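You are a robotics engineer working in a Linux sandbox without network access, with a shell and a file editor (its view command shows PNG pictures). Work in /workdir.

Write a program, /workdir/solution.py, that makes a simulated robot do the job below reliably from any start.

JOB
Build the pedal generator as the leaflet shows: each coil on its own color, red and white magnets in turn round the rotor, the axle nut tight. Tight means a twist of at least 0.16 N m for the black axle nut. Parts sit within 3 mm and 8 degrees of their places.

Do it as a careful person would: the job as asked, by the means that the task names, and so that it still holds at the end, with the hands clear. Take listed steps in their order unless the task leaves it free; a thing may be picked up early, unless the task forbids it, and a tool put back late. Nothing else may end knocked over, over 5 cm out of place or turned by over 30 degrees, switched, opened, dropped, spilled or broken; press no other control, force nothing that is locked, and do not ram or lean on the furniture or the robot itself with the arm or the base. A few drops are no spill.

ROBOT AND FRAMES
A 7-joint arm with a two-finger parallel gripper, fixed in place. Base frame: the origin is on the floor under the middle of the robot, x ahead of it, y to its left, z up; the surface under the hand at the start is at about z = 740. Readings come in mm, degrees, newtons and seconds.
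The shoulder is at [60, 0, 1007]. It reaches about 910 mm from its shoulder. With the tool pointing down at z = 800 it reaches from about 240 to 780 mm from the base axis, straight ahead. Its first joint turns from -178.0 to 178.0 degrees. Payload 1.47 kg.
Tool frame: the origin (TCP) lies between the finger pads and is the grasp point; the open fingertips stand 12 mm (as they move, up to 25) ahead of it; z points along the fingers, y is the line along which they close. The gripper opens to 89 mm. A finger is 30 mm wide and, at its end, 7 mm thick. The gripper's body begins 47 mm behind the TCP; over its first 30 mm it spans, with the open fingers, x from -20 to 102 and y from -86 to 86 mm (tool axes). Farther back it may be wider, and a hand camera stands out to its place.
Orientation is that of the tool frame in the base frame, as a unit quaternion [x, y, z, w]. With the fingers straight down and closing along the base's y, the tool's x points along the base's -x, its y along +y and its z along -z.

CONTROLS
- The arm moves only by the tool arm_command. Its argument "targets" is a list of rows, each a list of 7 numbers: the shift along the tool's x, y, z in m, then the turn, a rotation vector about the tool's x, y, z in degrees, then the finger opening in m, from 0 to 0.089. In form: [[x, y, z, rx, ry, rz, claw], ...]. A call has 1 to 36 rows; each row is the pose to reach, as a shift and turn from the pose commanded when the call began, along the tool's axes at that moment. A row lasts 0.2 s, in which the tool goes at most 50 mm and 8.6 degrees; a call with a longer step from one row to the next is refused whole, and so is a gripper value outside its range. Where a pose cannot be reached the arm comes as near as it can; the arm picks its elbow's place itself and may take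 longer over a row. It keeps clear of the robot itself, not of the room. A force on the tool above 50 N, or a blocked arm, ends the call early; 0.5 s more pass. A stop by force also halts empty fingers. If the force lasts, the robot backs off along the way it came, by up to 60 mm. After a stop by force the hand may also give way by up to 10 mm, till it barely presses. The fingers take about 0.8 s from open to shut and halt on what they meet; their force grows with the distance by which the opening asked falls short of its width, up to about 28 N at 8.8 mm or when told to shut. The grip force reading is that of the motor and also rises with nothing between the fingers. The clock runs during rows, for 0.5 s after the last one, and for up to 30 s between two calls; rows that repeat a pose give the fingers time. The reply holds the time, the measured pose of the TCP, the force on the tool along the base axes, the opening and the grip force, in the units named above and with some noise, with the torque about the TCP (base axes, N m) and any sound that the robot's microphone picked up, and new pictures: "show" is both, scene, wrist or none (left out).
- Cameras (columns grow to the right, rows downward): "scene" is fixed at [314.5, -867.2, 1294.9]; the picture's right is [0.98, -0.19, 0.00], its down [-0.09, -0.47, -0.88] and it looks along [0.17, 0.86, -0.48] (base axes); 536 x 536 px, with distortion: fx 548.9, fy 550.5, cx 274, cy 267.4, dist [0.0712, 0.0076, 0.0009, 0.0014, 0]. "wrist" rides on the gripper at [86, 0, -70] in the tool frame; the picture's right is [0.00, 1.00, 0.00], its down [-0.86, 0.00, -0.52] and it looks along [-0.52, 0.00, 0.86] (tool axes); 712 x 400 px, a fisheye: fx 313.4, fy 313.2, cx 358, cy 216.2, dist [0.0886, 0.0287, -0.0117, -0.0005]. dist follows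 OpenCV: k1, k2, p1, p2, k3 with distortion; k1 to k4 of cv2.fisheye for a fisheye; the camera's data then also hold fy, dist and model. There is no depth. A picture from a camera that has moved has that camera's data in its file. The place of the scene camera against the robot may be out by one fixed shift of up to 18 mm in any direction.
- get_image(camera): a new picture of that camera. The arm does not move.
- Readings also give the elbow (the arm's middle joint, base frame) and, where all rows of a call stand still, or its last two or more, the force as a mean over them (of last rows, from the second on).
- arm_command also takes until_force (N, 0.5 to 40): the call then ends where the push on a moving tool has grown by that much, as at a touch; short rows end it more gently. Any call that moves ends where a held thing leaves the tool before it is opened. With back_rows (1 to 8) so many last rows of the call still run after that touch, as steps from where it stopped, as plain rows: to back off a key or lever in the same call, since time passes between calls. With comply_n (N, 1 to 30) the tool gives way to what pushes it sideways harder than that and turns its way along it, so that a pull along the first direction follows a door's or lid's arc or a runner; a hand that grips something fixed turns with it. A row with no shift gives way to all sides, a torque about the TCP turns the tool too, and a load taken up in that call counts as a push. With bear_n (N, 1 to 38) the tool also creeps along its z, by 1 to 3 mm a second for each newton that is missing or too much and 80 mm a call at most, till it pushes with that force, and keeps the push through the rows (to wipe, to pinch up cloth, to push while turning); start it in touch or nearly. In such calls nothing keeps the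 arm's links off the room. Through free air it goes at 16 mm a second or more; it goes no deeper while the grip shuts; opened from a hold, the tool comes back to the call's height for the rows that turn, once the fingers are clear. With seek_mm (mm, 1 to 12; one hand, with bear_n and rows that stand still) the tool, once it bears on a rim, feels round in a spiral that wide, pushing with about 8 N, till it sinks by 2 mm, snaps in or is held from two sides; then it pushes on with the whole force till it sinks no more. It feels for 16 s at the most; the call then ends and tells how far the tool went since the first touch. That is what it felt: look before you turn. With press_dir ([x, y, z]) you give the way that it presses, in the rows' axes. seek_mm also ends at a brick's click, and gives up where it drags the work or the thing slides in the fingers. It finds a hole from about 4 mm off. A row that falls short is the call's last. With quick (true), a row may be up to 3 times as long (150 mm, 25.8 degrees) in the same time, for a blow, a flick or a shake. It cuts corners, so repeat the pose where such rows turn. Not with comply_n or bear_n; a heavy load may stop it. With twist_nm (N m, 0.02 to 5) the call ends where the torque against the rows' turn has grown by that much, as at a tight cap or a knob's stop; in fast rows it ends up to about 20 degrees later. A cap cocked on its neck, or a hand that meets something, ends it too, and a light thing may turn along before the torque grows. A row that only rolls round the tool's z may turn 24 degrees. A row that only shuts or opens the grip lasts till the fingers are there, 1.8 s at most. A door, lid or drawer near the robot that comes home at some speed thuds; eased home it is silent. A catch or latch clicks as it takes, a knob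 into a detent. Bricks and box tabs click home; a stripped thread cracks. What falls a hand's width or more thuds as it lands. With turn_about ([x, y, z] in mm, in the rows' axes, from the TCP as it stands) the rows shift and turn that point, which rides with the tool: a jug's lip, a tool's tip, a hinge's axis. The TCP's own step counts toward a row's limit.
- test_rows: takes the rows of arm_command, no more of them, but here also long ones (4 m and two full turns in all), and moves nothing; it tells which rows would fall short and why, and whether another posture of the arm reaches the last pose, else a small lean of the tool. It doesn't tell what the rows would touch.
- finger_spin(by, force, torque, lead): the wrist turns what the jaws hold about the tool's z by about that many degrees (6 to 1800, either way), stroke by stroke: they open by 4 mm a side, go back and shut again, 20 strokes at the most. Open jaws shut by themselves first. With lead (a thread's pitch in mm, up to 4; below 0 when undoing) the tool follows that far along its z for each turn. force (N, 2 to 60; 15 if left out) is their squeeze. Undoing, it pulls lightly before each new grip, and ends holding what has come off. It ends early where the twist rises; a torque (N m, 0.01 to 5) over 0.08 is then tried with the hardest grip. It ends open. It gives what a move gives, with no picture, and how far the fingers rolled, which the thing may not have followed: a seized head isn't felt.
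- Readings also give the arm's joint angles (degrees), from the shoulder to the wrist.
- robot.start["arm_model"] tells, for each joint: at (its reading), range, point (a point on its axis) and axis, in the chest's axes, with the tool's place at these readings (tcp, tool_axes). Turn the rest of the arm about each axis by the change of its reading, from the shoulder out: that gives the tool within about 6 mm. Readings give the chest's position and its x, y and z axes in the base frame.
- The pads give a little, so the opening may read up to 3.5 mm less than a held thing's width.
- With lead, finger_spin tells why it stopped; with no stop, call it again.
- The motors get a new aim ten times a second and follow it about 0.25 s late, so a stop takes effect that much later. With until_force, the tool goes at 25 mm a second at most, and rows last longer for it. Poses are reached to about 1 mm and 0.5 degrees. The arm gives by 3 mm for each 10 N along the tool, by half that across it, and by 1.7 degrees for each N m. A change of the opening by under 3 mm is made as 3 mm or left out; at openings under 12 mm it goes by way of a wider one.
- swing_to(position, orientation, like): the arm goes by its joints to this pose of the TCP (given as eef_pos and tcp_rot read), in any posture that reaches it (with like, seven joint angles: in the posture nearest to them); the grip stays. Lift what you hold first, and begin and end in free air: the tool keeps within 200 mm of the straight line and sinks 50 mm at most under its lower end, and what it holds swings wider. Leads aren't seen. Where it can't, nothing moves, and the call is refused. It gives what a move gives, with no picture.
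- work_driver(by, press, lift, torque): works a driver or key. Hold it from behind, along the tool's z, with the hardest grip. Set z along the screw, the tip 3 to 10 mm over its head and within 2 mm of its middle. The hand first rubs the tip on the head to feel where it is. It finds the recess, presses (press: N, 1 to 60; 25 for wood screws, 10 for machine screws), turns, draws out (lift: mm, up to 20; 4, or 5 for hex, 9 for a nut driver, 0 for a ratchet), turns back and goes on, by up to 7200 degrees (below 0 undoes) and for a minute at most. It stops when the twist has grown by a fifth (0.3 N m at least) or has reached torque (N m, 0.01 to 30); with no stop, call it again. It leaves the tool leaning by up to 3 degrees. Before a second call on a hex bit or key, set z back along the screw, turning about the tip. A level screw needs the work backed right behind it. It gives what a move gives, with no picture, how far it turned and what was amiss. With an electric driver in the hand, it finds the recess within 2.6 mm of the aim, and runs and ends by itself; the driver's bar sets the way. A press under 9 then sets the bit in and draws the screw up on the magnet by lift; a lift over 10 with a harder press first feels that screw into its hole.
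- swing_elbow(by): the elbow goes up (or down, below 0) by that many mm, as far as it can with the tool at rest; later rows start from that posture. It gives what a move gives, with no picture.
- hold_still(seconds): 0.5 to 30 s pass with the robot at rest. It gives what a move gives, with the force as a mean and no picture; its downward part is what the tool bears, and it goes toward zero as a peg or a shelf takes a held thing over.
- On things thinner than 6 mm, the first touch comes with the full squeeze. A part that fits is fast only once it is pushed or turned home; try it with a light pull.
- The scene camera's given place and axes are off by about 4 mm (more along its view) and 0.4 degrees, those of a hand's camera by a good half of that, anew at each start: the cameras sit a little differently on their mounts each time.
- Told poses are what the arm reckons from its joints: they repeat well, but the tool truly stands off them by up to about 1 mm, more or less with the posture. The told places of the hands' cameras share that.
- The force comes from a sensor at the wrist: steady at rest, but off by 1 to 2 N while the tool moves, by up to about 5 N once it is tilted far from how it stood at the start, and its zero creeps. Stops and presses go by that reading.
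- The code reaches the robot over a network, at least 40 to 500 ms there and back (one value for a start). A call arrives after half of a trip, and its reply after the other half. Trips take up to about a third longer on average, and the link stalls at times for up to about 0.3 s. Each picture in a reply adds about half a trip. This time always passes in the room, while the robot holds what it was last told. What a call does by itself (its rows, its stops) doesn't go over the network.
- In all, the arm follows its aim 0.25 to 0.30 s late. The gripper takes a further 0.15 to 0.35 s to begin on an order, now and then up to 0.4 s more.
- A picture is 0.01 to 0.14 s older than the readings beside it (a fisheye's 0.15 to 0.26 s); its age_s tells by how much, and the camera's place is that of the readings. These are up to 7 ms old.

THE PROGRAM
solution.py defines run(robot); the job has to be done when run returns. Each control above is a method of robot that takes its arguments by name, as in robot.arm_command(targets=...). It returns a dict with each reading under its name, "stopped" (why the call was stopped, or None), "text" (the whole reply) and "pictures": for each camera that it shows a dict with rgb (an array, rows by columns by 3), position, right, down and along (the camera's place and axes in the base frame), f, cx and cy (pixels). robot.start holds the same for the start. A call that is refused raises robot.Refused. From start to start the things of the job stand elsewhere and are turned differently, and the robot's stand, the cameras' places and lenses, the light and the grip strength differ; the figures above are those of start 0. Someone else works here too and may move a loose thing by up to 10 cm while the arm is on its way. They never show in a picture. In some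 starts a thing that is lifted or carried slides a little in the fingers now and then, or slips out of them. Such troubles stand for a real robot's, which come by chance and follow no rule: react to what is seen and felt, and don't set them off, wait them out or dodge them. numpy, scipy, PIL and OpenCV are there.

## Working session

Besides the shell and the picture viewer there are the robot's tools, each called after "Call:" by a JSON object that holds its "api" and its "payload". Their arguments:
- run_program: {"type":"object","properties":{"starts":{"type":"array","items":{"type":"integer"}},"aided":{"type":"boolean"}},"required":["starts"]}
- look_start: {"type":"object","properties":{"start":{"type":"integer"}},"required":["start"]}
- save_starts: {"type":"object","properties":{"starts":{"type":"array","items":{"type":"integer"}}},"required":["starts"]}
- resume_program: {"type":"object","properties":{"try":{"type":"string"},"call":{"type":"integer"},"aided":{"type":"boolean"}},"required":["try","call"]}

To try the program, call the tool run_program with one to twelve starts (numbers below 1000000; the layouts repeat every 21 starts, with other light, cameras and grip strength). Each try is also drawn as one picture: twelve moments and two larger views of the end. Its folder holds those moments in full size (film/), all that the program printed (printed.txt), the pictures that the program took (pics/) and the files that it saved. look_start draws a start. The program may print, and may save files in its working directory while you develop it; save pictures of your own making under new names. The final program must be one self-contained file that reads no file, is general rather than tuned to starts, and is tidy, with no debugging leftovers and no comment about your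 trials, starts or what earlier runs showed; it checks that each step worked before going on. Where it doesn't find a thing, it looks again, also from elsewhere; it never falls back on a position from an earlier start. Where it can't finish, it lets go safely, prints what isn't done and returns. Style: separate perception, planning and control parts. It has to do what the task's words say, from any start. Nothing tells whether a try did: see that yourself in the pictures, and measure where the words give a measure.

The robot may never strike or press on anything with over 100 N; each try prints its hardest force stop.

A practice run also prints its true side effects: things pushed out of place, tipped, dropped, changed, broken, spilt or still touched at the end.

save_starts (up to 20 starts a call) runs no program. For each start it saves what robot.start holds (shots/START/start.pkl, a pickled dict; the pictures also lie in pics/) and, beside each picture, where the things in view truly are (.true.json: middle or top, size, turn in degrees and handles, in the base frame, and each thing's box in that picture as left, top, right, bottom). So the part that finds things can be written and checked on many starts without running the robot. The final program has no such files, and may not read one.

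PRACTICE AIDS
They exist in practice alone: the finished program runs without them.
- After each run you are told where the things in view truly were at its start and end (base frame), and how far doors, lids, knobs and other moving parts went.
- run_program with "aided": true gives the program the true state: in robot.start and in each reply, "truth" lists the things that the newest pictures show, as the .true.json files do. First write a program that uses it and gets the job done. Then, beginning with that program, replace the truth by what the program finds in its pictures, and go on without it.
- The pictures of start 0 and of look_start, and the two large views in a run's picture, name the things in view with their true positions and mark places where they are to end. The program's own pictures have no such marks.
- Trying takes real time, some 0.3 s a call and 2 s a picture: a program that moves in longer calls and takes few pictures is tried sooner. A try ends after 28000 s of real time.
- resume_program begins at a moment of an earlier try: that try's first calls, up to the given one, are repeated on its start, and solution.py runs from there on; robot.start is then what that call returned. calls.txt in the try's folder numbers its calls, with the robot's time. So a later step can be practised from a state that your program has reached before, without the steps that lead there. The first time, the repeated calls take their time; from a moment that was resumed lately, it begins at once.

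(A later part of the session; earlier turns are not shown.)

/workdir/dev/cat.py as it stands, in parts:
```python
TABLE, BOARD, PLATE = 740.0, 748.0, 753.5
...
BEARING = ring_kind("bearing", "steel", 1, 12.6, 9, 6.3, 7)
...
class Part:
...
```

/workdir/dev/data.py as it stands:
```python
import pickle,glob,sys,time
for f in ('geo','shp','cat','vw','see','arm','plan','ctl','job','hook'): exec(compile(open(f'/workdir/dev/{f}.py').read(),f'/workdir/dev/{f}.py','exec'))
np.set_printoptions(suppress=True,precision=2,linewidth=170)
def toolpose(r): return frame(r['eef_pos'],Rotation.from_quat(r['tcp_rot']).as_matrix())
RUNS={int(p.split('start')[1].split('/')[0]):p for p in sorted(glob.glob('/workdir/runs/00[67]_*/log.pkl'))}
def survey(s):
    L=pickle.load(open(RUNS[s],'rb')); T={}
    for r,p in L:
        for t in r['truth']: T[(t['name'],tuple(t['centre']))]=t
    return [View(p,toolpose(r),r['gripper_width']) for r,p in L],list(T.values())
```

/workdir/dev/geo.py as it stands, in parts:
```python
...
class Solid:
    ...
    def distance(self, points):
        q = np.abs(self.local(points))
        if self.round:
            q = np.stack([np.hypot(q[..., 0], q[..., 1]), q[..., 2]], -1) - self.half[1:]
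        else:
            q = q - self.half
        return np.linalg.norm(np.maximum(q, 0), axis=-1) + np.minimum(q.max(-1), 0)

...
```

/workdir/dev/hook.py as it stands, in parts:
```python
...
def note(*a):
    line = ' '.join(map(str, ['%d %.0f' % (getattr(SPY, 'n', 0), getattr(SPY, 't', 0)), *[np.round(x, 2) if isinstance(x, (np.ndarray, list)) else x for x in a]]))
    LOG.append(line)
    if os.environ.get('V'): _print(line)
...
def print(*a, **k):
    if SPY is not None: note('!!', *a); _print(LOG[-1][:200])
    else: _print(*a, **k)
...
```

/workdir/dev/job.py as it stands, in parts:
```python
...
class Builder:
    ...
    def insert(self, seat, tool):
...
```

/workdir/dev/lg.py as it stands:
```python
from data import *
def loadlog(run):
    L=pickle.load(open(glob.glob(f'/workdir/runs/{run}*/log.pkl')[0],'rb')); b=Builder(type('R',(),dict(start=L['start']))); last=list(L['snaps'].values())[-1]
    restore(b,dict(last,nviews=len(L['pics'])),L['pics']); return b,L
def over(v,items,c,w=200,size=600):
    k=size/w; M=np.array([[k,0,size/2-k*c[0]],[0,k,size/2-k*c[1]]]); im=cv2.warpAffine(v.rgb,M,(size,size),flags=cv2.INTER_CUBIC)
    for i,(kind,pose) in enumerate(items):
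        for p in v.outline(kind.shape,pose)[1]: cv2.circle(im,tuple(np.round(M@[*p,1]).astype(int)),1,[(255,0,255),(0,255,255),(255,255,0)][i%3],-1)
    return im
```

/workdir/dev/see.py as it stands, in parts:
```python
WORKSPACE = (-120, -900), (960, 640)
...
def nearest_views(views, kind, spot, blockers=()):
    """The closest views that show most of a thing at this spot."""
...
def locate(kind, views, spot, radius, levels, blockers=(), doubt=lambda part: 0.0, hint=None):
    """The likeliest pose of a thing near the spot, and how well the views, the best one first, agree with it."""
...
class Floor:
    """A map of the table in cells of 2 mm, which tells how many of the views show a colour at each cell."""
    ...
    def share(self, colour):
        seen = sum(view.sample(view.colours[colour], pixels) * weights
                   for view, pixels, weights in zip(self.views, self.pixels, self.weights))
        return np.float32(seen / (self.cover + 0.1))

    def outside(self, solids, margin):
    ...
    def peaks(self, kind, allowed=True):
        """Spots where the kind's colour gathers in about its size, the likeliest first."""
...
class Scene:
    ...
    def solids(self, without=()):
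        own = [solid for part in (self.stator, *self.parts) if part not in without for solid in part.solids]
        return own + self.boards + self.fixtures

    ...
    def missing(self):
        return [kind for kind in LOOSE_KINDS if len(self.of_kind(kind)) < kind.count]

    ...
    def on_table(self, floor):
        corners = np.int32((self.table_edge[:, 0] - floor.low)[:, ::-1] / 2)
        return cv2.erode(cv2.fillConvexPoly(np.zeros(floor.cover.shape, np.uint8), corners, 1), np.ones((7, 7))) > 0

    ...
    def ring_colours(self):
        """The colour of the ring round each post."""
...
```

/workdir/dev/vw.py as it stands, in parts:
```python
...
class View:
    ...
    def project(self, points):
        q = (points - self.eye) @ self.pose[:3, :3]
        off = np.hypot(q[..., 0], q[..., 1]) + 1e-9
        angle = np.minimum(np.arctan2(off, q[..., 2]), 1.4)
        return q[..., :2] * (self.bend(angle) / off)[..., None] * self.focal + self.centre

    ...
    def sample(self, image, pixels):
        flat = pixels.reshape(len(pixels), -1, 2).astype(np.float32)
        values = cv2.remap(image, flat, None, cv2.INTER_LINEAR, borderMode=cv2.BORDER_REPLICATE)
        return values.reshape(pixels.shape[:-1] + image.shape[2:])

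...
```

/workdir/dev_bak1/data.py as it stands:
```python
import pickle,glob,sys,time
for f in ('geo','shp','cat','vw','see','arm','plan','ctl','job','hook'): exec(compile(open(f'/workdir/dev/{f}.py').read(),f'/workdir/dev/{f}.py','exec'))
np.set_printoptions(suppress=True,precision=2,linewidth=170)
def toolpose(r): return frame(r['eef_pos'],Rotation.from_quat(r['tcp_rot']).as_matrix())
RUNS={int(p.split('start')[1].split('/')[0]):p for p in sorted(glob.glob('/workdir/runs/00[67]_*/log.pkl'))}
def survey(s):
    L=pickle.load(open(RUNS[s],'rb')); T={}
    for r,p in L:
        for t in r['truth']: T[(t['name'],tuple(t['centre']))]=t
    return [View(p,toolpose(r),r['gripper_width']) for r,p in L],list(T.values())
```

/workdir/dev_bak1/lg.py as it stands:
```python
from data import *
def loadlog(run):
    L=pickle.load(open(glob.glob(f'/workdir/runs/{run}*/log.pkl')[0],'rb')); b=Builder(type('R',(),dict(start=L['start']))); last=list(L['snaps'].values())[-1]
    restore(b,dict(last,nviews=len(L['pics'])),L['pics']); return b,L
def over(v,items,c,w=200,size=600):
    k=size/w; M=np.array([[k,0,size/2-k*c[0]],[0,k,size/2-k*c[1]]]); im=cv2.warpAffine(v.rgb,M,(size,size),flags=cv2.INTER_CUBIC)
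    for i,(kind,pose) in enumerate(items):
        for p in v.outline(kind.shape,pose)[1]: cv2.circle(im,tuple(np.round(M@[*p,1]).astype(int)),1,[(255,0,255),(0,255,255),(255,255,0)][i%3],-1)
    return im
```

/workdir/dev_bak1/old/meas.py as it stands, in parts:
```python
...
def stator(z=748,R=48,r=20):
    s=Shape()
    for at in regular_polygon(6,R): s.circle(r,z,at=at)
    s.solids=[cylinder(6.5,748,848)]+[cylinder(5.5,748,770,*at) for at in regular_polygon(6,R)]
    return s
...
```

Call:
{"api": "run_program", "payload": {"starts": [35,36,37,38,39,40,41,42], "aided": true}}

```text
start 35: the program ran to its end; ended at 24 s after 9 calls; force stops 0; side effects: none; picture: runs/023_start35/film.png
truly, at the start (base frame, mm): stator plate middle [528.0, 31.0, 794.0], turned 4.0 degrees; yellow coil middle [732.0, 143.0, 750.0], turned -114.0 degrees; green coil middle [627.0, 222.0, 758.0], turned -160.0 degrees; blue coil middle [537.0, 171.0, 758.0], turned 39.0 degrees; yellow coil middle [484.0, 271.0, 758.0], turned 104.0 degrees; green coil middle [375.0, 210.0, 750.0], turned -131.0 degrees; blue coil middle [501.0, 360.0, 758.0], turned -90.0 degrees; brass axle sleeve middle [662.0, 135.0, 751.0], turned 176.0 degrees; magnet rotor middle [627.0, 363.0, 774.0], turned -143.0 degrees; north magnet middle [627.0, -144.0, 756.0], turned 50.0 degrees; south magnet middle [512.0, -78.0, 748.0], turned 72.0 degrees; north magnet middle [535.0, -337.0, 756.0], turned 105.0 degrees; south magnet middle [664.0, -218.0, 756.0], turned -10.0 degrees; north magnet middle [392.0, -316.0, 748.0], turned 82.0 degrees; south magnet middle [476.0, -122.0, 756.0], turned 25.0 degrees; north magnet middle [451.0, -290.0, 748.0], turned -38.0 degrees
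truly, at the end (base frame, mm): stator plate middle [528.0, 31.0, 794.0], turned 4.0 degrees; yellow coil middle [732.0, 143.0, 750.0], turned -114.0 degrees; green coil middle [627.0, 222.0, 758.0], turned -160.0 degrees; blue coil middle [537.0, 171.0, 758.0], turned 39.0 degrees; yellow coil middle [484.0, 271.0, 758.0], turned 104.0 degrees; green coil middle [375.0, 210.0, 750.0], turned -131.0 degrees; blue coil middle [501.0, 360.0, 758.0], turned -90.0 degrees; brass axle sleeve middle [662.0, 135.0, 751.0], turned 176.0 degrees; magnet rotor middle [627.0, 363.0, 774.0], turned -143.0 degrees; north magnet middle [627.0, -144.0, 756.0], turned 50.0 degrees; south magnet middle [512.0, -78.0, 748.0], turned 72.0 degrees; north magnet middle [535.0, -337.0, 756.0], turned 105.0 degrees; south magnet middle [664.0, -218.0, 756.0], turned -10.0 degrees; north magnet middle [392.0, -316.0, 748.0], turned 82.0 degrees; south magnet middle [476.0, -122.0, 756.0], turned 25.0 degrees; north magnet middle [451.0, -290.0, 748.0], turned -38.0 degrees
9 24 !! CRASH
Traceback (most recent call last):
numpy._core._exceptions._UFuncNoLoopError: ufunc 'multiply' did not contain a loop with signature matching types (dtype('<U6'), dtype('float64')) -> None

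start 36: the program ran to its end; ended at 22 s after 9 calls; force stops 0; side effects: none; picture: runs/023_start36/film.png
truly, at the start (base frame, mm): stator plate middle [531.0, -64.0, 794.0], turned -88.0 degrees; yellow coil middle [644.0, 64.0, 758.0], turned -104.0 degrees; green coil middle [526.0, 74.0, 758.0], turned -149.0 degrees; blue coil middle [663.0, 126.0, 758.0], turned 93.0 degrees; yellow coil middle [445.0, 115.0, 750.0], turned 45.0 degrees; green coil middle [501.0, 185.0, 758.0], turned -90.0 degrees; blue coil middle [501.0, 260.0, 758.0], turned -90.0 degrees; brass axle sleeve middle [482.0, 35.0, 751.0], turned 3.0 degrees; magnet rotor middle [655.0, 237.0, 774.0], turned -78.0 degrees; north magnet middle [708.0, -171.0, 747.0], turned 29.0 degrees; south magnet middle [446.0, -192.0, 747.0], turned -109.0 degrees; north magnet middle [566.0, -252.0, 756.0], turned -105.0 degrees; south magnet middle [512.0, -195.0, 756.0], turned -117.0 degrees; north magnet middle [315.0, -366.0, 748.0], turned -133.0 degrees; south magnet middle [452.0, -257.0, 748.0], turned 140.0 degrees; north magnet middle [469.0, -320.0, 756.0], turned -106.0 degrees
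truly, at the end (base frame, mm): stator plate middle [531.0, -64.0, 794.0], turned -88.0 degrees; yellow coil middle [644.0, 64.0, 758.0], turned -104.0 degrees; green coil middle [526.0, 74.0, 758.0], turned -149.0 degrees; blue coil middle [663.0, 126.0, 758.0], turned 93.0 degrees; yellow coil middle [445.0, 115.0, 750.0], turned 45.0 degrees; green coil middle [501.0, 185.0, 758.0], turned -90.0 degrees; blue coil middle [501.0, 260.0, 758.0], turned -90.0 degrees; brass axle sleeve middle [482.0, 35.0, 751.0], turned 3.0 degrees; magnet rotor middle [655.0, 237.0, 774.0], turned -78.0 degrees; north magnet middle [708.0, -171.0, 747.0], turned 29.0 degrees; south magnet middle [446.0, -192.0, 747.0], turned -109.0 degrees; north magnet middle [566.0, -252.0, 756.0], turned -105.0 degrees; south magnet middle [512.0, -195.0, 756.0], turned -117.0 degrees; north magnet middle [315.0, -366.0, 748.0], turned -133.0 degrees; south magnet middle [452.0, -257.0, 748.0], turned 140.0 degrees; north magnet middle [469.0, -320.0, 756.0], turned -106.0 degrees
9 22 !! CRASH
Traceback (most recent call last):
numpy._core._exceptions._UFuncNoLoopError: ufunc 'multiply' did not contain a loop with signature matching types (dtype('<U6'), dtype('float64')) -> None

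start 37: the program ran to its end; ended at 24 s after 9 calls; force stops 0; side effects: none; picture: runs/023_start37/film.png
truly, at the start (base frame, mm): stator plate middle [530.0, -19.0, 794.0], turned -76.0 degrees; yellow coil middle [737.0, 161.0, 754.0], turned -89.0 degrees; green coil middle [518.0, 287.0, 758.0], turned -43.0 degrees; blue coil middle [553.0, 138.0, 758.0], turned 79.0 degrees; yellow coil middle [381.0, 163.0, 750.0], turned -39.0 degrees; green coil middle [439.0, 180.0, 750.0], turned 10.0 degrees; blue coil middle [508.0, 366.0, 756.0], turned -32.0 degrees; brass axle sleeve middle [485.0, 112.0, 759.0], turned -96.0 degrees; magnet rotor middle [675.0, 279.0, 774.0], turned -74.0 degrees; north magnet middle [627.0, -144.0, 756.0], turned -169.0 degrees; south magnet middle [568.0, -145.0, 756.0], turned -107.0 degrees; north magnet middle [572.0, -346.0, 756.0], turned -89.0 degrees; south magnet middle [564.0, -242.0, 756.0], turned -122.0 degrees; north magnet middle [449.0, -304.0, 748.0], turned 146.0 degrees; south magnet middle [453.0, -194.0, 748.0], turned -49.0 degrees; north magnet middle [452.0, -235.0, 748.0], turned 175.0 degrees
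truly, at the end (base frame, mm): stator plate middle [530.0, -19.0, 794.0], turned -76.0 degrees; yellow coil middle [737.0, 161.0, 754.0], turned -89.0 degrees; green coil middle [518.0, 287.0, 758.0], turned -43.0 degrees; blue coil middle [553.0, 138.0, 758.0], turned 79.0 degrees; yellow coil middle [381.0, 163.0, 750.0], turned -39.0 degrees; green coil middle [439.0, 180.0, 750.0], turned 10.0 degrees; blue coil middle [508.0, 366.0, 756.0], turned -32.0 degrees; brass axle sleeve middle [485.0, 112.0, 759.0], turned -96.0 degrees; magnet rotor middle [675.0, 279.0, 774.0], turned -74.0 degrees; north magnet middle [627.0, -144.0, 756.0], turned -169.0 degrees; south magnet middle [568.0, -145.0, 756.0], turned -107.0 degrees; north magnet middle [572.0, -346.0, 756.0], turned -89.0 degrees; south magnet middle [564.0, -242.0, 756.0], turned -122.0 degrees; north magnet middle [449.0, -304.0, 748.0], turned 146.0 degrees; south magnet middle [453.0, -194.0, 748.0], turned -49.0 degrees; north magnet middle [452.0, -235.0, 748.0], turned 175.0 degrees
9 24 !! CRASH
Traceback (most recent call last):
numpy._core._exceptions._UFuncNoLoopError: ufunc 'multiply' did not contain a loop with signature matching types (dtype('<U6'), dtype('float64')) -> None

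start 38: the program ran to its end; ended at 21 s after 9 calls; force stops 0; side effects: none; picture: runs/023_start38/film.png
truly, at the start (base frame, mm): stator plate middle [528.0, -115.0, 794.0], turned -97.0 degrees; yellow coil middle [555.0, 135.0, 758.0], turned -90.0 degrees; green coil middle [530.0, 50.0, 758.0], turned -79.0 degrees; blue coil middle [697.0, -2.0, 754.0], turned -33.0 degrees; yellow coil middle [478.0, 64.0, 758.0], turned 34.0 degrees; green coil middle [471.0, 135.0, 758.0], turned -92.0 degrees; blue coil middle [501.0, 210.0, 758.0], turned -90.0 degrees; brass axle sleeve middle [710.0, 85.0, 759.0], turned 156.0 degrees; magnet rotor middle [655.0, 187.0, 774.0], turned -78.0 degrees; north magnet middle [620.0, -389.0, 756.0], turned -140.0 degrees; south magnet middle [566.0, -335.0, 756.0], turned -59.0 degrees; north magnet middle [621.0, -426.0, 756.0], turned 97.0 degrees; south magnet middle [582.0, -228.0, 752.0], turned 111.0 degrees; north magnet middle [315.0, -322.0, 748.0], turned -62.0 degrees; south magnet middle [501.0, -281.0, 756.0], turned -90.0 degrees; north magnet middle [469.0, -459.0, 756.0], turned 74.0 degrees
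truly, at the end (base frame, mm): stator plate middle [528.0, -115.0, 794.0], turned -97.0 degrees; yellow coil middle [555.0, 135.0, 758.0], turned -90.0 degrees; green coil middle [530.0, 50.0, 758.0], turned -79.0 degrees; blue coil middle [697.0, -2.0, 754.0], turned -33.0 degrees; yellow coil middle [478.0, 64.0, 758.0], turned 34.0 degrees; green coil middle [471.0, 135.0, 758.0], turned -92.0 degrees; blue coil middle [501.0, 210.0, 758.0], turned -90.0 degrees; brass axle sleeve middle [710.0, 85.0, 759.0], turned 156.0 degrees; magnet rotor middle [655.0, 187.0, 774.0], turned -78.0 degrees; north magnet middle [620.0, -389.0, 756.0], turned -140.0 degrees; south magnet middle [566.0, -335.0, 756.0], turned -59.0 degrees; north magnet middle [621.0, -426.0, 756.0], turned 97.0 degrees; south magnet middle [582.0, -228.0, 752.0], turned 111.0 degrees; north magnet middle [315.0, -322.0, 748.0], turned -62.0 degrees; south magnet middle [501.0, -281.0, 756.0], turned -90.0 degrees; north magnet middle [469.0, -459.0, 756.0], turned 74.0 degrees
9 21 !! CRASH
Traceback (most recent call last):
numpy._core._exceptions._UFuncNoLoopError: ufunc 'multiply' did not contain a loop with signature matching types (dtype('<U6'), dtype('float64')) -> None

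start 39: the program ran to its end; ended at 108 s after 27 calls; force stops 0; side effects: none; picture: runs/023_start39/film.png
truly, at the start (base frame, mm): stator plate middle [550.0, 35.0, 794.0], turned -90.0 degrees; yellow coil middle [554.0, 281.0, 758.0], turned -93.0 degrees; green coil middle [471.0, 152.0, 755.0], turned 25.0 degrees; blue coil middle [569.0, 167.0, 758.0], turned -68.0 degrees; yellow coil middle [497.0, 208.0, 758.0], turned -93.0 degrees; green coil middle [499.0, 256.0, 758.0], turned 85.0 degrees; blue coil middle [504.0, 358.0, 758.0], turned -93.0 degrees; brass axle sleeve middle [644.0, 227.0, 759.0], turned -133.0 degrees; magnet rotor middle [656.0, 329.0, 774.0], turned -81.0 degrees; north magnet middle [600.0, -99.0, 756.0], turned 68.0 degrees; south magnet middle [563.0, -171.0, 756.0], turned 105.0 degrees; north magnet middle [548.0, -302.0, 756.0], turned -91.0 degrees; south magnet middle [526.0, -73.0, 748.0], turned 21.0 degrees; north magnet middle [502.0, -241.0, 756.0], turned -84.0 degrees; south magnet middle [419.0, -146.0, 748.0], turned -19.0 degrees; north magnet middle [443.0, -304.0, 751.0], turned 169.0 degrees
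truly, at the end (base frame, mm): stator plate middle [550.0, 35.0, 794.0], turned -90.0 degrees; yellow coil middle [554.0, 281.0, 758.0], turned -93.0 degrees; green coil middle [471.0, 152.0, 755.0], turned 25.0 degrees; blue coil middle [569.0, 167.0, 758.0], turned -68.0 degrees; yellow coil middle [497.0, 208.0, 758.0], turned -93.0 degrees; green coil middle [499.0, 256.0, 758.0], turned 85.0 degrees; blue coil middle [504.0, 358.0, 758.0], turned -93.0 degrees; brass axle sleeve middle [644.0, 227.0, 759.0], turned -133.0 degrees; magnet rotor middle [656.0, 329.0, 774.0], turned -81.0 degrees; north magnet middle [600.0, -99.0, 756.0], turned 68.0 degrees; south magnet middle [563.0, -171.0, 756.0], turned 105.0 degrees; south magnet middle [526.0, -73.0, 748.0], turned 21.0 degrees; north magnet middle [502.0, -241.0, 756.0], turned -84.0 degrees; south magnet middle [419.0, -146.0, 748.0], turned -19.0 degrees; north magnet middle [443.0, -304.0, 751.0], turned 169.0 degrees; south magnet middle [373.0, -178.0, 748.0], turned 106.0 degrees
27 107 !! CRASH
Traceback (most recent call last):
numpy._core._exceptions._UFuncNoLoopError: ufunc 'multiply' did not contain a loop with signature matching types (dtype('<U6'), dtype('float64')) -> None

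start 40: the program ran to its end; ended at 22 s after 9 calls; force stops 0; side effects: none; picture: runs/023_start40/film.png
truly, at the start (base frame, mm): stator plate middle [508.0, -19.0, 794.0], turned -168.0 degrees; yellow coil middle [589.0, 368.0, 755.0], turned 169.0 degrees; green coil middle [594.0, 246.0, 758.0], turned -146.0 degrees; blue coil middle [463.0, 105.0, 755.0], turned 65.0 degrees; yellow coil middle [370.0, 142.0, 750.0], turned -10.0 degrees; green coil middle [491.0, 206.0, 758.0], turned -41.0 degrees; blue coil middle [501.0, 310.0, 758.0], turned -90.0 degrees; brass axle sleeve middle [546.0, 259.0, 759.0], turned 149.0 degrees; magnet rotor middle [733.0, 313.0, 773.0], turned 24.0 degrees; north magnet middle [574.0, -368.0, 756.0], turned 32.0 degrees; south magnet middle [494.0, -162.0, 756.0], turned 134.0 degrees; north magnet middle [600.0, -131.0, 748.0], turned -180.0 degrees; south magnet middle [552.0, -305.0, 756.0], turned 8.0 degrees; north magnet middle [496.0, -270.0, 756.0], turned -52.0 degrees; south magnet middle [462.0, -210.0, 756.0], turned -82.0 degrees; north magnet middle [488.0, -359.0, 756.0], turned -166.0 degrees
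truly, at the end (base frame, mm): stator plate middle [508.0, -19.0, 794.0], turned -168.0 degrees; yellow coil middle [589.0, 368.0, 755.0], turned 169.0 degrees; green coil middle [594.0, 246.0, 758.0], turned -146.0 degrees; blue coil middle [463.0, 105.0, 755.0], turned 65.0 degrees; yellow coil middle [370.0, 142.0, 750.0], turned -10.0 degrees; green coil middle [491.0, 206.0, 758.0], turned -41.0 degrees; blue coil middle [501.0, 310.0, 758.0], turned -90.0 degrees; brass axle sleeve middle [546.0, 259.0, 759.0], turned 149.0 degrees; magnet rotor middle [733.0, 313.0, 773.0], turned 24.0 degrees; north magnet middle [574.0, -368.0, 756.0], turned 32.0 degrees; south magnet middle [494.0, -162.0, 756.0], turned 134.0 degrees; north magnet middle [600.0, -131.0, 748.0], turned -180.0 degrees; south magnet middle [552.0, -305.0, 756.0], turned 8.0 degrees; north magnet middle [496.0, -270.0, 756.0], turned -52.0 degrees; south magnet middle [462.0, -210.0, 756.0], turned -82.0 degrees; north magnet middle [488.0, -359.0, 756.0], turned -166.0 degrees
9 22 !! CRASH
Traceback (most recent call last):
numpy._core._exceptions._UFuncNoLoopError: ufunc 'multiply' did not contain a loop with signature matching types (dtype('<U6'), dtype('float64')) -> None

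start 41: the program ran to its end; ended at 25 s after 9 calls; force stops 0; side effects: none; picture: runs/023_start41/film.png
truly, at the start (base frame, mm): stator plate middle [516.0, -157.0, 794.0], turned 84.0 degrees; yellow coil middle [545.0, 52.0, 758.0], turned -83.0 degrees; green coil middle [544.0, 116.0, 758.0], turned -4.0 degrees; blue coil middle [561.0, -30.0, 758.0], turned 105.0 degrees; yellow coil middle [428.0, 21.0, 750.0], turned 171.0 degrees; green coil middle [467.0, 80.0, 758.0], turned -39.0 degrees; blue coil middle [501.0, 160.0, 758.0], turned -90.0 degrees; brass axle sleeve middle [674.0, 33.0, 759.0], turned -137.0 degrees; magnet rotor middle [704.0, 183.0, 774.0], turned -10.0 degrees; north magnet middle [659.0, -330.0, 756.0], turned 24.0 degrees; south magnet middle [484.0, -272.0, 748.0], turned -107.0 degrees; north magnet middle [545.0, -538.0, 756.0], turned 57.0 degrees; south magnet middle [615.0, -299.0, 756.0], turned -118.0 degrees; north magnet middle [452.0, -420.0, 748.0], turned -120.0 degrees; south magnet middle [507.0, -332.0, 756.0], turned -93.0 degrees; north magnet middle [505.0, -475.0, 756.0], turned 90.0 degrees
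truly, at the end (base frame, mm): stator plate middle [516.0, -157.0, 794.0], turned 84.0 degrees; yellow coil middle [545.0, 52.0, 758.0], turned -83.0 degrees; green coil middle [544.0, 116.0, 758.0], turned -4.0 degrees; blue coil middle [561.0, -30.0, 758.0], turned 105.0 degrees; yellow coil middle [428.0, 21.0, 750.0], turned 171.0 degrees; green coil middle [467.0, 80.0, 758.0], turned -39.0 degrees; blue coil middle [501.0, 160.0, 758.0], turned -90.0 degrees; brass axle sleeve middle [674.0, 33.0, 759.0], turned -137.0 degrees; magnet rotor middle [704.0, 183.0, 774.0], turned -10.0 degrees; north magnet middle [659.0, -330.0, 756.0], turned 24.0 degrees; south magnet middle [484.0, -272.0, 748.0], turned -107.0 degrees; north magnet middle [545.0, -538.0, 756.0], turned 57.0 degrees; south magnet middle [615.0, -299.0, 756.0], turned -118.0 degrees; north magnet middle [452.0, -420.0, 748.0], turned -120.0 degrees; south magnet middle [507.0, -332.0, 756.0], turned -93.0 degrees; north magnet middle [505.0, -475.0, 756.0], turned 90.0 degrees
9 24 !! CRASH
Traceback (most recent call last):
numpy._core._exceptions._UFuncNoLoopError: ufunc 'multiply' did not contain a loop with signature matching types (dtype('<U6'), dtype('float64')) -> None

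start 42: the program ran to its end; ended at 25 s after 9 calls; force stops 0; side effects: none; picture: runs/023_start42/film.png
truly, at the start (base frame, mm): stator plate middle [550.0, -15.0, 794.0], turned -90.0 degrees; yellow coil middle [576.0, 101.0, 755.0], turned 142.0 degrees; green coil middle [711.0, 115.0, 758.0], turned -125.0 degrees; blue coil middle [655.0, 116.0, 758.0], turned 38.0 degrees; yellow coil middle [479.0, 162.0, 758.0], turned -123.0 degrees; green coil middle [379.0, 216.0, 750.0], turned 32.0 degrees; blue coil middle [501.0, 310.0, 758.0], turned -90.0 degrees; brass axle sleeve middle [699.0, 185.0, 759.0], turned 103.0 degrees; magnet rotor middle [622.0, 301.0, 774.0], turned -118.0 degrees; north magnet middle [687.0, -213.0, 756.0], turned 96.0 degrees; south magnet middle [548.0, -278.0, 756.0], turned 105.0 degrees; north magnet middle [730.0, -131.0, 748.0], turned 157.0 degrees; south magnet middle [594.0, -221.0, 756.0], turned 140.0 degrees; north magnet middle [468.0, -319.0, 756.0], turned 99.0 degrees; south magnet middle [510.0, -195.0, 756.0], turned 127.0 degrees; north magnet middle [297.0, -238.0, 748.0], turned -7.0 degrees
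truly, at the end (base frame, mm): stator plate middle [550.0, -15.0, 794.0], turned -90.0 degrees; yellow coil middle [576.0, 101.0, 755.0], turned 142.0 degrees; green coil middle [711.0, 115.0, 758.0], turned -125.0 degrees; blue coil middle [655.0, 116.0, 758.0], turned 38.0 degrees; yellow coil middle [479.0, 162.0, 758.0], turned -123.0 degrees; green coil middle [379.0, 216.0, 750.0], turned 32.0 degrees; blue coil middle [501.0, 310.0, 758.0], turned -90.0 degrees; brass axle sleeve middle [699.0, 185.0, 759.0], turned 103.0 degrees; magnet rotor middle [622.0, 301.0, 774.0], turned -118.0 degrees; north magnet middle [687.0, -213.0, 756.0], turned 96.0 degrees; south magnet middle [548.0, -278.0, 756.0], turned 105.0 degrees; north magnet middle [730.0, -131.0, 748.0], turned 157.0 degrees; south magnet middle [594.0, -221.0, 756.0], turned 140.0 degrees; north magnet middle [468.0, -319.0, 756.0], turned 99.0 degrees; south magnet middle [510.0, -195.0, 756.0], turned 127.0 degrees; north magnet middle [297.0, -238.0, 748.0], turned -7.0 degrees
9 25 !! CRASH
Traceback (most recent call last):
numpy._core._exceptions._UFuncNoLoopError: ufunc 'multiply' did not contain a loop with signature matching types (dtype('<U6'), dtype('float64')) -> None
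```

```bash
cd /workdir/dev; sed -i "s/np.round(x, 2) if isinstance(x, (np.ndarray, list)) else x/np.round(x, 2) if isinstance(x, (np.ndarray, list)) and np.asarray(x).dtype.kind == 'f' else x/" hook.py; cat > /tmp/a.py <<'E'
import sys; sys.path.insert(0,'/workdir/dev')
from lg import *
for s in range(35,43):
    b,L=loadlog('023_start%d'%s); sc=b.scene; T={}
    for l in L['truths'].values():
        for t in l: T[(t['name'],tuple(t['centre']))]=t
    print(s,len(sc.parts), 'views', len(sc.views), ''.join(c[0] for c in sc.ring_colours()), len(sc.boards), len(sc.fixtures), [k.name for k in sc.missing()])
    for t in T.values():
        c = np.array(t['centre']); p = min(sc.parts, key=lambda p: np.linalg.norm(p.centre - c)); tl = min(p.tilt, 180 - p.tilt)
        if not any(w in t['name'] for w in ('stator', 'board', 'leaflet', 'cloth', 'rag')) and (np.abs(p.centre - c).max() > 2.6 or abs(tl - min(t['tilt'], 180 - t['tilt'])) > 6 or ('magnet' in p.kind.name and abs(p.tilt-t['tilt'])>10)): print('    ',t['name'], c, t['tilt'], p.kind.name, p.centre - c, round(p.tilt))
    pickle.dump(dict(stator=sc.stator.pose,parts=[(p.kind.name,p.pose) for p in sc.parts],solids=[[(b.pose,b.half) for b in l] for l in (sc.boards,sc.fixtures)],edge=sc.table_edge),open(f'/workdir/dev/scene{s}.pkl','wb'))
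E
python3 /tmp/a.py; python3 brief.py 023 | grep -v -E "File|return|result =|Traceback|numpy|CRASH"
```

```text
35 20 views 10 ygbygb 2 2 []
36 20 views 10 ygbygb 2 2 []
37 20 views 10 ygbygb 2 2 []
38 20 views 10 ygbygb 2 2 []
39 19 views 28 ygbygb 2 2 ['bearing']
40 20 views 10 ygbygb 2 2 []
41 20 views 10 ygbygb 2 2 []
42 20 views 10 ygbygb 2 2 []
/workdir/runs/023_start35/notes.txt
[0]  try: body(b, mark)
[0]  ~~~~^^^^^^^^^
[0]  print(len(sc.parts), 'views', len(sc.views), sc.ring_colours(), len(sc.boards), len(sc.fixtures))
[0]  ~~~~~^^^^^^^^^^^^^^^^^^^^^^^^^^^^^^^^^^^^^^^^^^^^^^^^^^^^^^^^^^^^^^^^^^^^^^^^^^^^^^^^^^^^^^^^^^^^
[0]  if SPY is not None: note('!!', *a); _print(LOG[-1][:200])
[0]  ~~~~^^^^^^^^^^
[0]  line = ' '.join(map(str, ['%d %.0f' % (getattr(SPY, 'n', 0), getattr(SPY, 't', 0)), *[np.round(x, 2) if isinstance(x, (np.ndarray, list)) else x for x in a]]))
[0]  ~~~~~~~~^^^^^^
/workdir/runs/023_start36/notes.txt
[] 9 22 found cover [ 704.88 -420.4 753.5 ] tilt 0 score 0.48
[0]  try: body(b, mark)
[0]  ~~~~^^^^^^^^^
[0]  print(len(sc.parts), 'views', len(sc.views), sc.ring_colours(), len(sc.boards), len(sc.fixtures))
[0]  ~~~~~^^^^^^^^^^^^^^^^^^^^^^^^^^^^^^^^^^^^^^^^^^^^^^^^^^^^^^^^^^^^^^^^^^^^^^^^^^^^^^^^^^^^^^^^^^^^
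[0]  if SPY is not None: note('!!', *a); _print(LOG[-1][:200])
[0]  ~~~~^^^^^^^^^^
[0]  line = ' '.join(map(str, ['%d %.0f' % (getattr(SPY, 'n', 0), getattr(SPY, 't', 0)), *[np.round(x, 2) if isinstance(x, (np.ndarray, list)) else x for x in a]]))
[0]  ~~~~~~~~^^^^^^
/workdir/runs/023_start37/notes.txt
[] 9 24 found sleeve [485.03 112.63 758.85] tilt 0 score 0.49
[0]  try: body(b, mark)
[0]  ~~~~^^^^^^^^^
[0]  print(len(sc.parts), 'views', len(sc.views), sc.ring_colours(), len(sc.boards), len(sc.fixtures))
[0]  ~~~~~^^^^^^^^^^^^^^^^^^^^^^^^^^^^^^^^^^^^^^^^^^^^^^^^^^^^^^^^^^^^^^^^^^^^^^^^^^^^^^^^^^^^^^^^^^^^
[0]  if SPY is not None: note('!!', *a); _print(LOG[-1][:200])
[0]  ~~~~^^^^^^^^^^
[0]  line = ' '.join(map(str, ['%d %.0f' % (getattr(SPY, 'n', 0), getattr(SPY, 't', 0)), *[np.round(x, 2) if isinstance(x, (np.ndarray, list)) else x for x in a]]))
[0]  ~~~~~~~~^^^^^^
/workdir/runs/023_start38/notes.txt
[0]  try: body(b, mark)
[0]  ~~~~^^^^^^^^^
[0]  print(len(sc.parts), 'views', len(sc.views), sc.ring_colours(), len(sc.boards), len(sc.fixtures))
[0]  ~~~~~^^^^^^^^^^^^^^^^^^^^^^^^^^^^^^^^^^^^^^^^^^^^^^^^^^^^^^^^^^^^^^^^^^^^^^^^^^^^^^^^^^^^^^^^^^^^
[0]  if SPY is not None: note('!!', *a); _print(LOG[-1][:200])
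[0]  ~~~~^^^^^^^^^^
[0]  line = ' '.join(map(str, ['%d %.0f' % (getattr(SPY, 'n', 0), getattr(SPY, 't', 0)), *[np.round(x, 2) if isinstance(x, (np.ndarray, list)) else x for x in a]]))
[0]  ~~~~~~~~^^^^^^
/workdir/runs/023_start39/notes.txt
[0]  try: body(b, mark)
[0]  ~~~~^^^^^^^^^
[0]  print(len(sc.parts), 'views', len(sc.views), sc.ring_colours(), len(sc.boards), len(sc.fixtures))
[0]  ~~~~~^^^^^^^^^^^^^^^^^^^^^^^^^^^^^^^^^^^^^^^^^^^^^^^^^^^^^^^^^^^^^^^^^^^^^^^^^^^^^^^^^^^^^^^^^^^^
[0]  if SPY is not None: note('!!', *a); _print(LOG[-1][:200])
[0]  ~~~~^^^^^^^^^^
[0]  line = ' '.join(map(str, ['%d %.0f' % (getattr(SPY, 'n', 0), getattr(SPY, 't', 0)), *[np.round(x, 2) if isinstance(x, (np.ndarray, list)) else x for x in a]]))
[0]  ~~~~~~~~^^^^^^
/workdir/runs/023_start40/notes.txt
[0]  try: body(b, mark)
[0]  ~~~~^^^^^^^^^
[0]  print(len(sc.parts), 'views', len(sc.views), sc.ring_colours(), len(sc.boards), len(sc.fixtures))
[0]  ~~~~~^^^^^^^^^^^^^^^^^^^^^^^^^^^^^^^^^^^^^^^^^^^^^^^^^^^^^^^^^^^^^^^^^^^^^^^^^^^^^^^^^^^^^^^^^^^^
[0]  if SPY is not None: note('!!', *a); _print(LOG[-1][:200])
[0]  ~~~~^^^^^^^^^^
[0]  line = ' '.join(map(str, ['%d %.0f' % (getattr(SPY, 'n', 0), getattr(SPY, 't', 0)), *[np.round(x, 2) if isinstance(x, (np.ndarray, list)) else x for x in a]]))
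[0]  ~~~~~~~~^^^^^^
/workdir/runs/023_start41/notes.txt
[0]  try: body(b, mark)
[0]  ~~~~^^^^^^^^^
[0]  print(len(sc.parts), 'views', len(sc.views), sc.ring_colours(), len(sc.boards), len(sc.fixtures))
[0]  ~~~~~^^^^^^^^^^^^^^^^^^^^^^^^^^^^^^^^^^^^^^^^^^^^^^^^^^^^^^^^^^^^^^^^^^^^^^^^^^^^^^^^^^^^^^^^^^^^
[0]  if SPY is not None: note('!!', *a); _print(LOG[-1][:200])
[0]  ~~~~^^^^^^^^^^
[0]  line = ' '.join(map(str, ['%d %.0f' % (getattr(SPY, 'n', 0), getattr(SPY, 't', 0)), *[np.round(x, 2) if isinstance(x, (np.ndarray, list)) else x for x in a]]))
[0]  ~~~~~~~~^^^^^^
/workdir/runs/023_start42/notes.txt
[] 9 25 found cover [ 683.98 -361.87 753.5 ] tilt 0 score 0.43
[] 9 25 found red magnet [ 468.33 -319.03 756.5 ] tilt 0 score 0.49
[] 9 25 found nut [ 497.1 -129.7 750.04] tilt 29 score 0.42
[] 9 25 found white magnet [ 547.86 -277.22 756.5 ] tilt 0 score 0.47
[0]  try: body(b, mark)
[0]  ~~~~^^^^^^^^^
[0]  print(len(sc.parts), 'views', len(sc.views), sc.ring_colours(), len(sc.boards), len(sc.fixtures))
[0]  ~~~~~^^^^^^^^^^^^^^^^^^^^^^^^^^^^^^^^^^^^^^^^^^^^^^^^^^^^^^^^^^^^^^^^^^^^^^^^^^^^^^^^^^^^^^^^^^^^
[0]  if SPY is not None: note('!!', *a); _print(LOG[-1][:200])
[0]  ~~~~^^^^^^^^^^
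[0]  line = ' '.join(map(str, ['%d %.0f' % (getattr(SPY, 'n', 0), getattr(SPY, 't', 0)), *[np.round(x, 2) if isinstance(x, (np.ndarray, list)) else x for x in a]]))
[0]  ~~~~~~~~^^^^^^
```

```bash
cd /workdir/dev; cat > /tmp/a.py <<'E'
import sys; sys.path.insert(0,'/workdir/dev')
from lg import *
b,L=loadlog('023_start39'); sc=b.scene
T={(t['name'],tuple(t['centre']),t['tilt']) for l in L['truths'].values() for t in l if 'bearing' in t['name']}; print(T)
c=np.array(list(T)[0][1]); vs=sc.views[1:10]
fl=Floor(vs,*WORKSPACE,BOARD+8); allowed=sc.on_table(fl)&fl.outside([s for s in sc.solids() if s not in sc.boards],4)
cell=tuple(np.int32((c[:2]-fl.low)/2)); print(allowed[cell], [s.distance(c) for s in sc.fixtures], fl.peaks(BEARING,allowed))
nv=nearest_views(vs,BEARING,c); p,s=locate(BEARING,nv,c,12,(TABLE,BOARD),(),sc.rest_doubt); print(Part(BEARING,p).centre,Part(BEARING,p).tilt,s)
ims=[over(v,[(BEARING,p)],v.project(c),160,350) for v in nv]
m=np.uint8(255*np.dstack([fl.share('steel'),allowed*0.3,fl.share('wood')*.3])); 
cv2.imwrite('/tmp/a.png',np.vstack([np.hstack(ims+[ims[0]*0]*(3-len(ims))),cv2.copyMakeBorder(m,0,0,0,1050-m.shape[1],0)])[...,::-1])
E
python3 /tmp/a.py
```

```text
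set()Traceback (most recent call last):
  File "/tmp/a.py", line 5, in <module>
    c=np.array(list(T)[0][1]); vs=sc.views[1:10]
               ~~~~~~~^^^
IndexError: list index out of range
```

View /tmp/a.png

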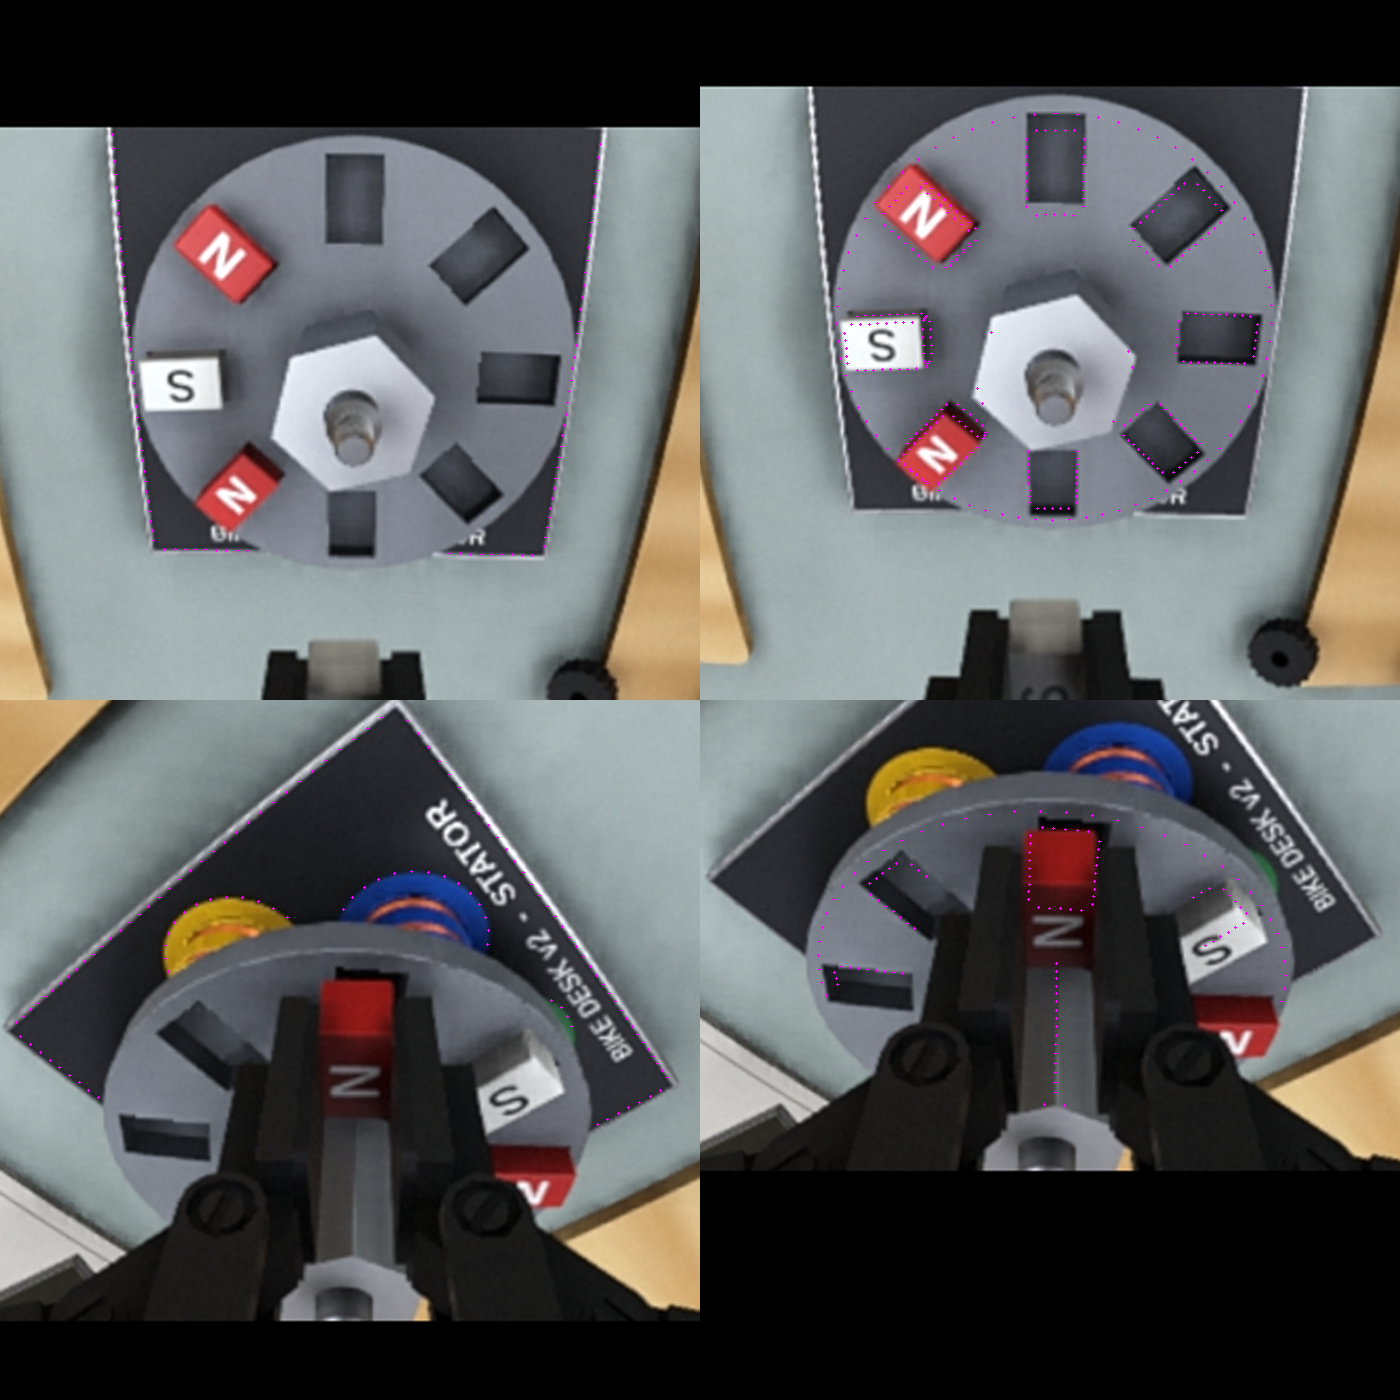

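```bash
cd /workdir/dev; cat > /tmp/a.py <<'E'
import sys; sys.path.insert(0,'/workdir/dev')
from lg import *
b,L=loadlog('023_start39'); sc=b.scene; vs=sc.views[1:10]
fl=Floor(vs,*WORKSPACE,BOARD+8); allowed=sc.on_table(fl)&fl.outside([s for s in sc.solids() if s not in sc.boards],4)
print(fl.peaks(BEARING,allowed))
ortho=sum(v.sample(v.image,p)*w[...,None]**3 for v,p,w in zip(fl.views,fl.pixels,fl.weights))/(sum(w**3 for w in fl.weights)[...,None]+1e-6)
ortho=np.uint8(ortho*(0.6+0.4*allowed[...,None]))[180:520,250:720]
cv2.imwrite('/tmp/a.png',cv2.resize(ortho,None,fx=2.2,fy=2.2)[::-1,::-1,::-1])
E
python3 /tmp/a.py
```

```text
[array([ 770., -182.,  756.]), array([770., -96., 756.]), array([ 720., -282.,  756.]), array([ 682., -330.,  756.]), array([ 718., -304.,  756.]), array([770., -56., 756.])]
```

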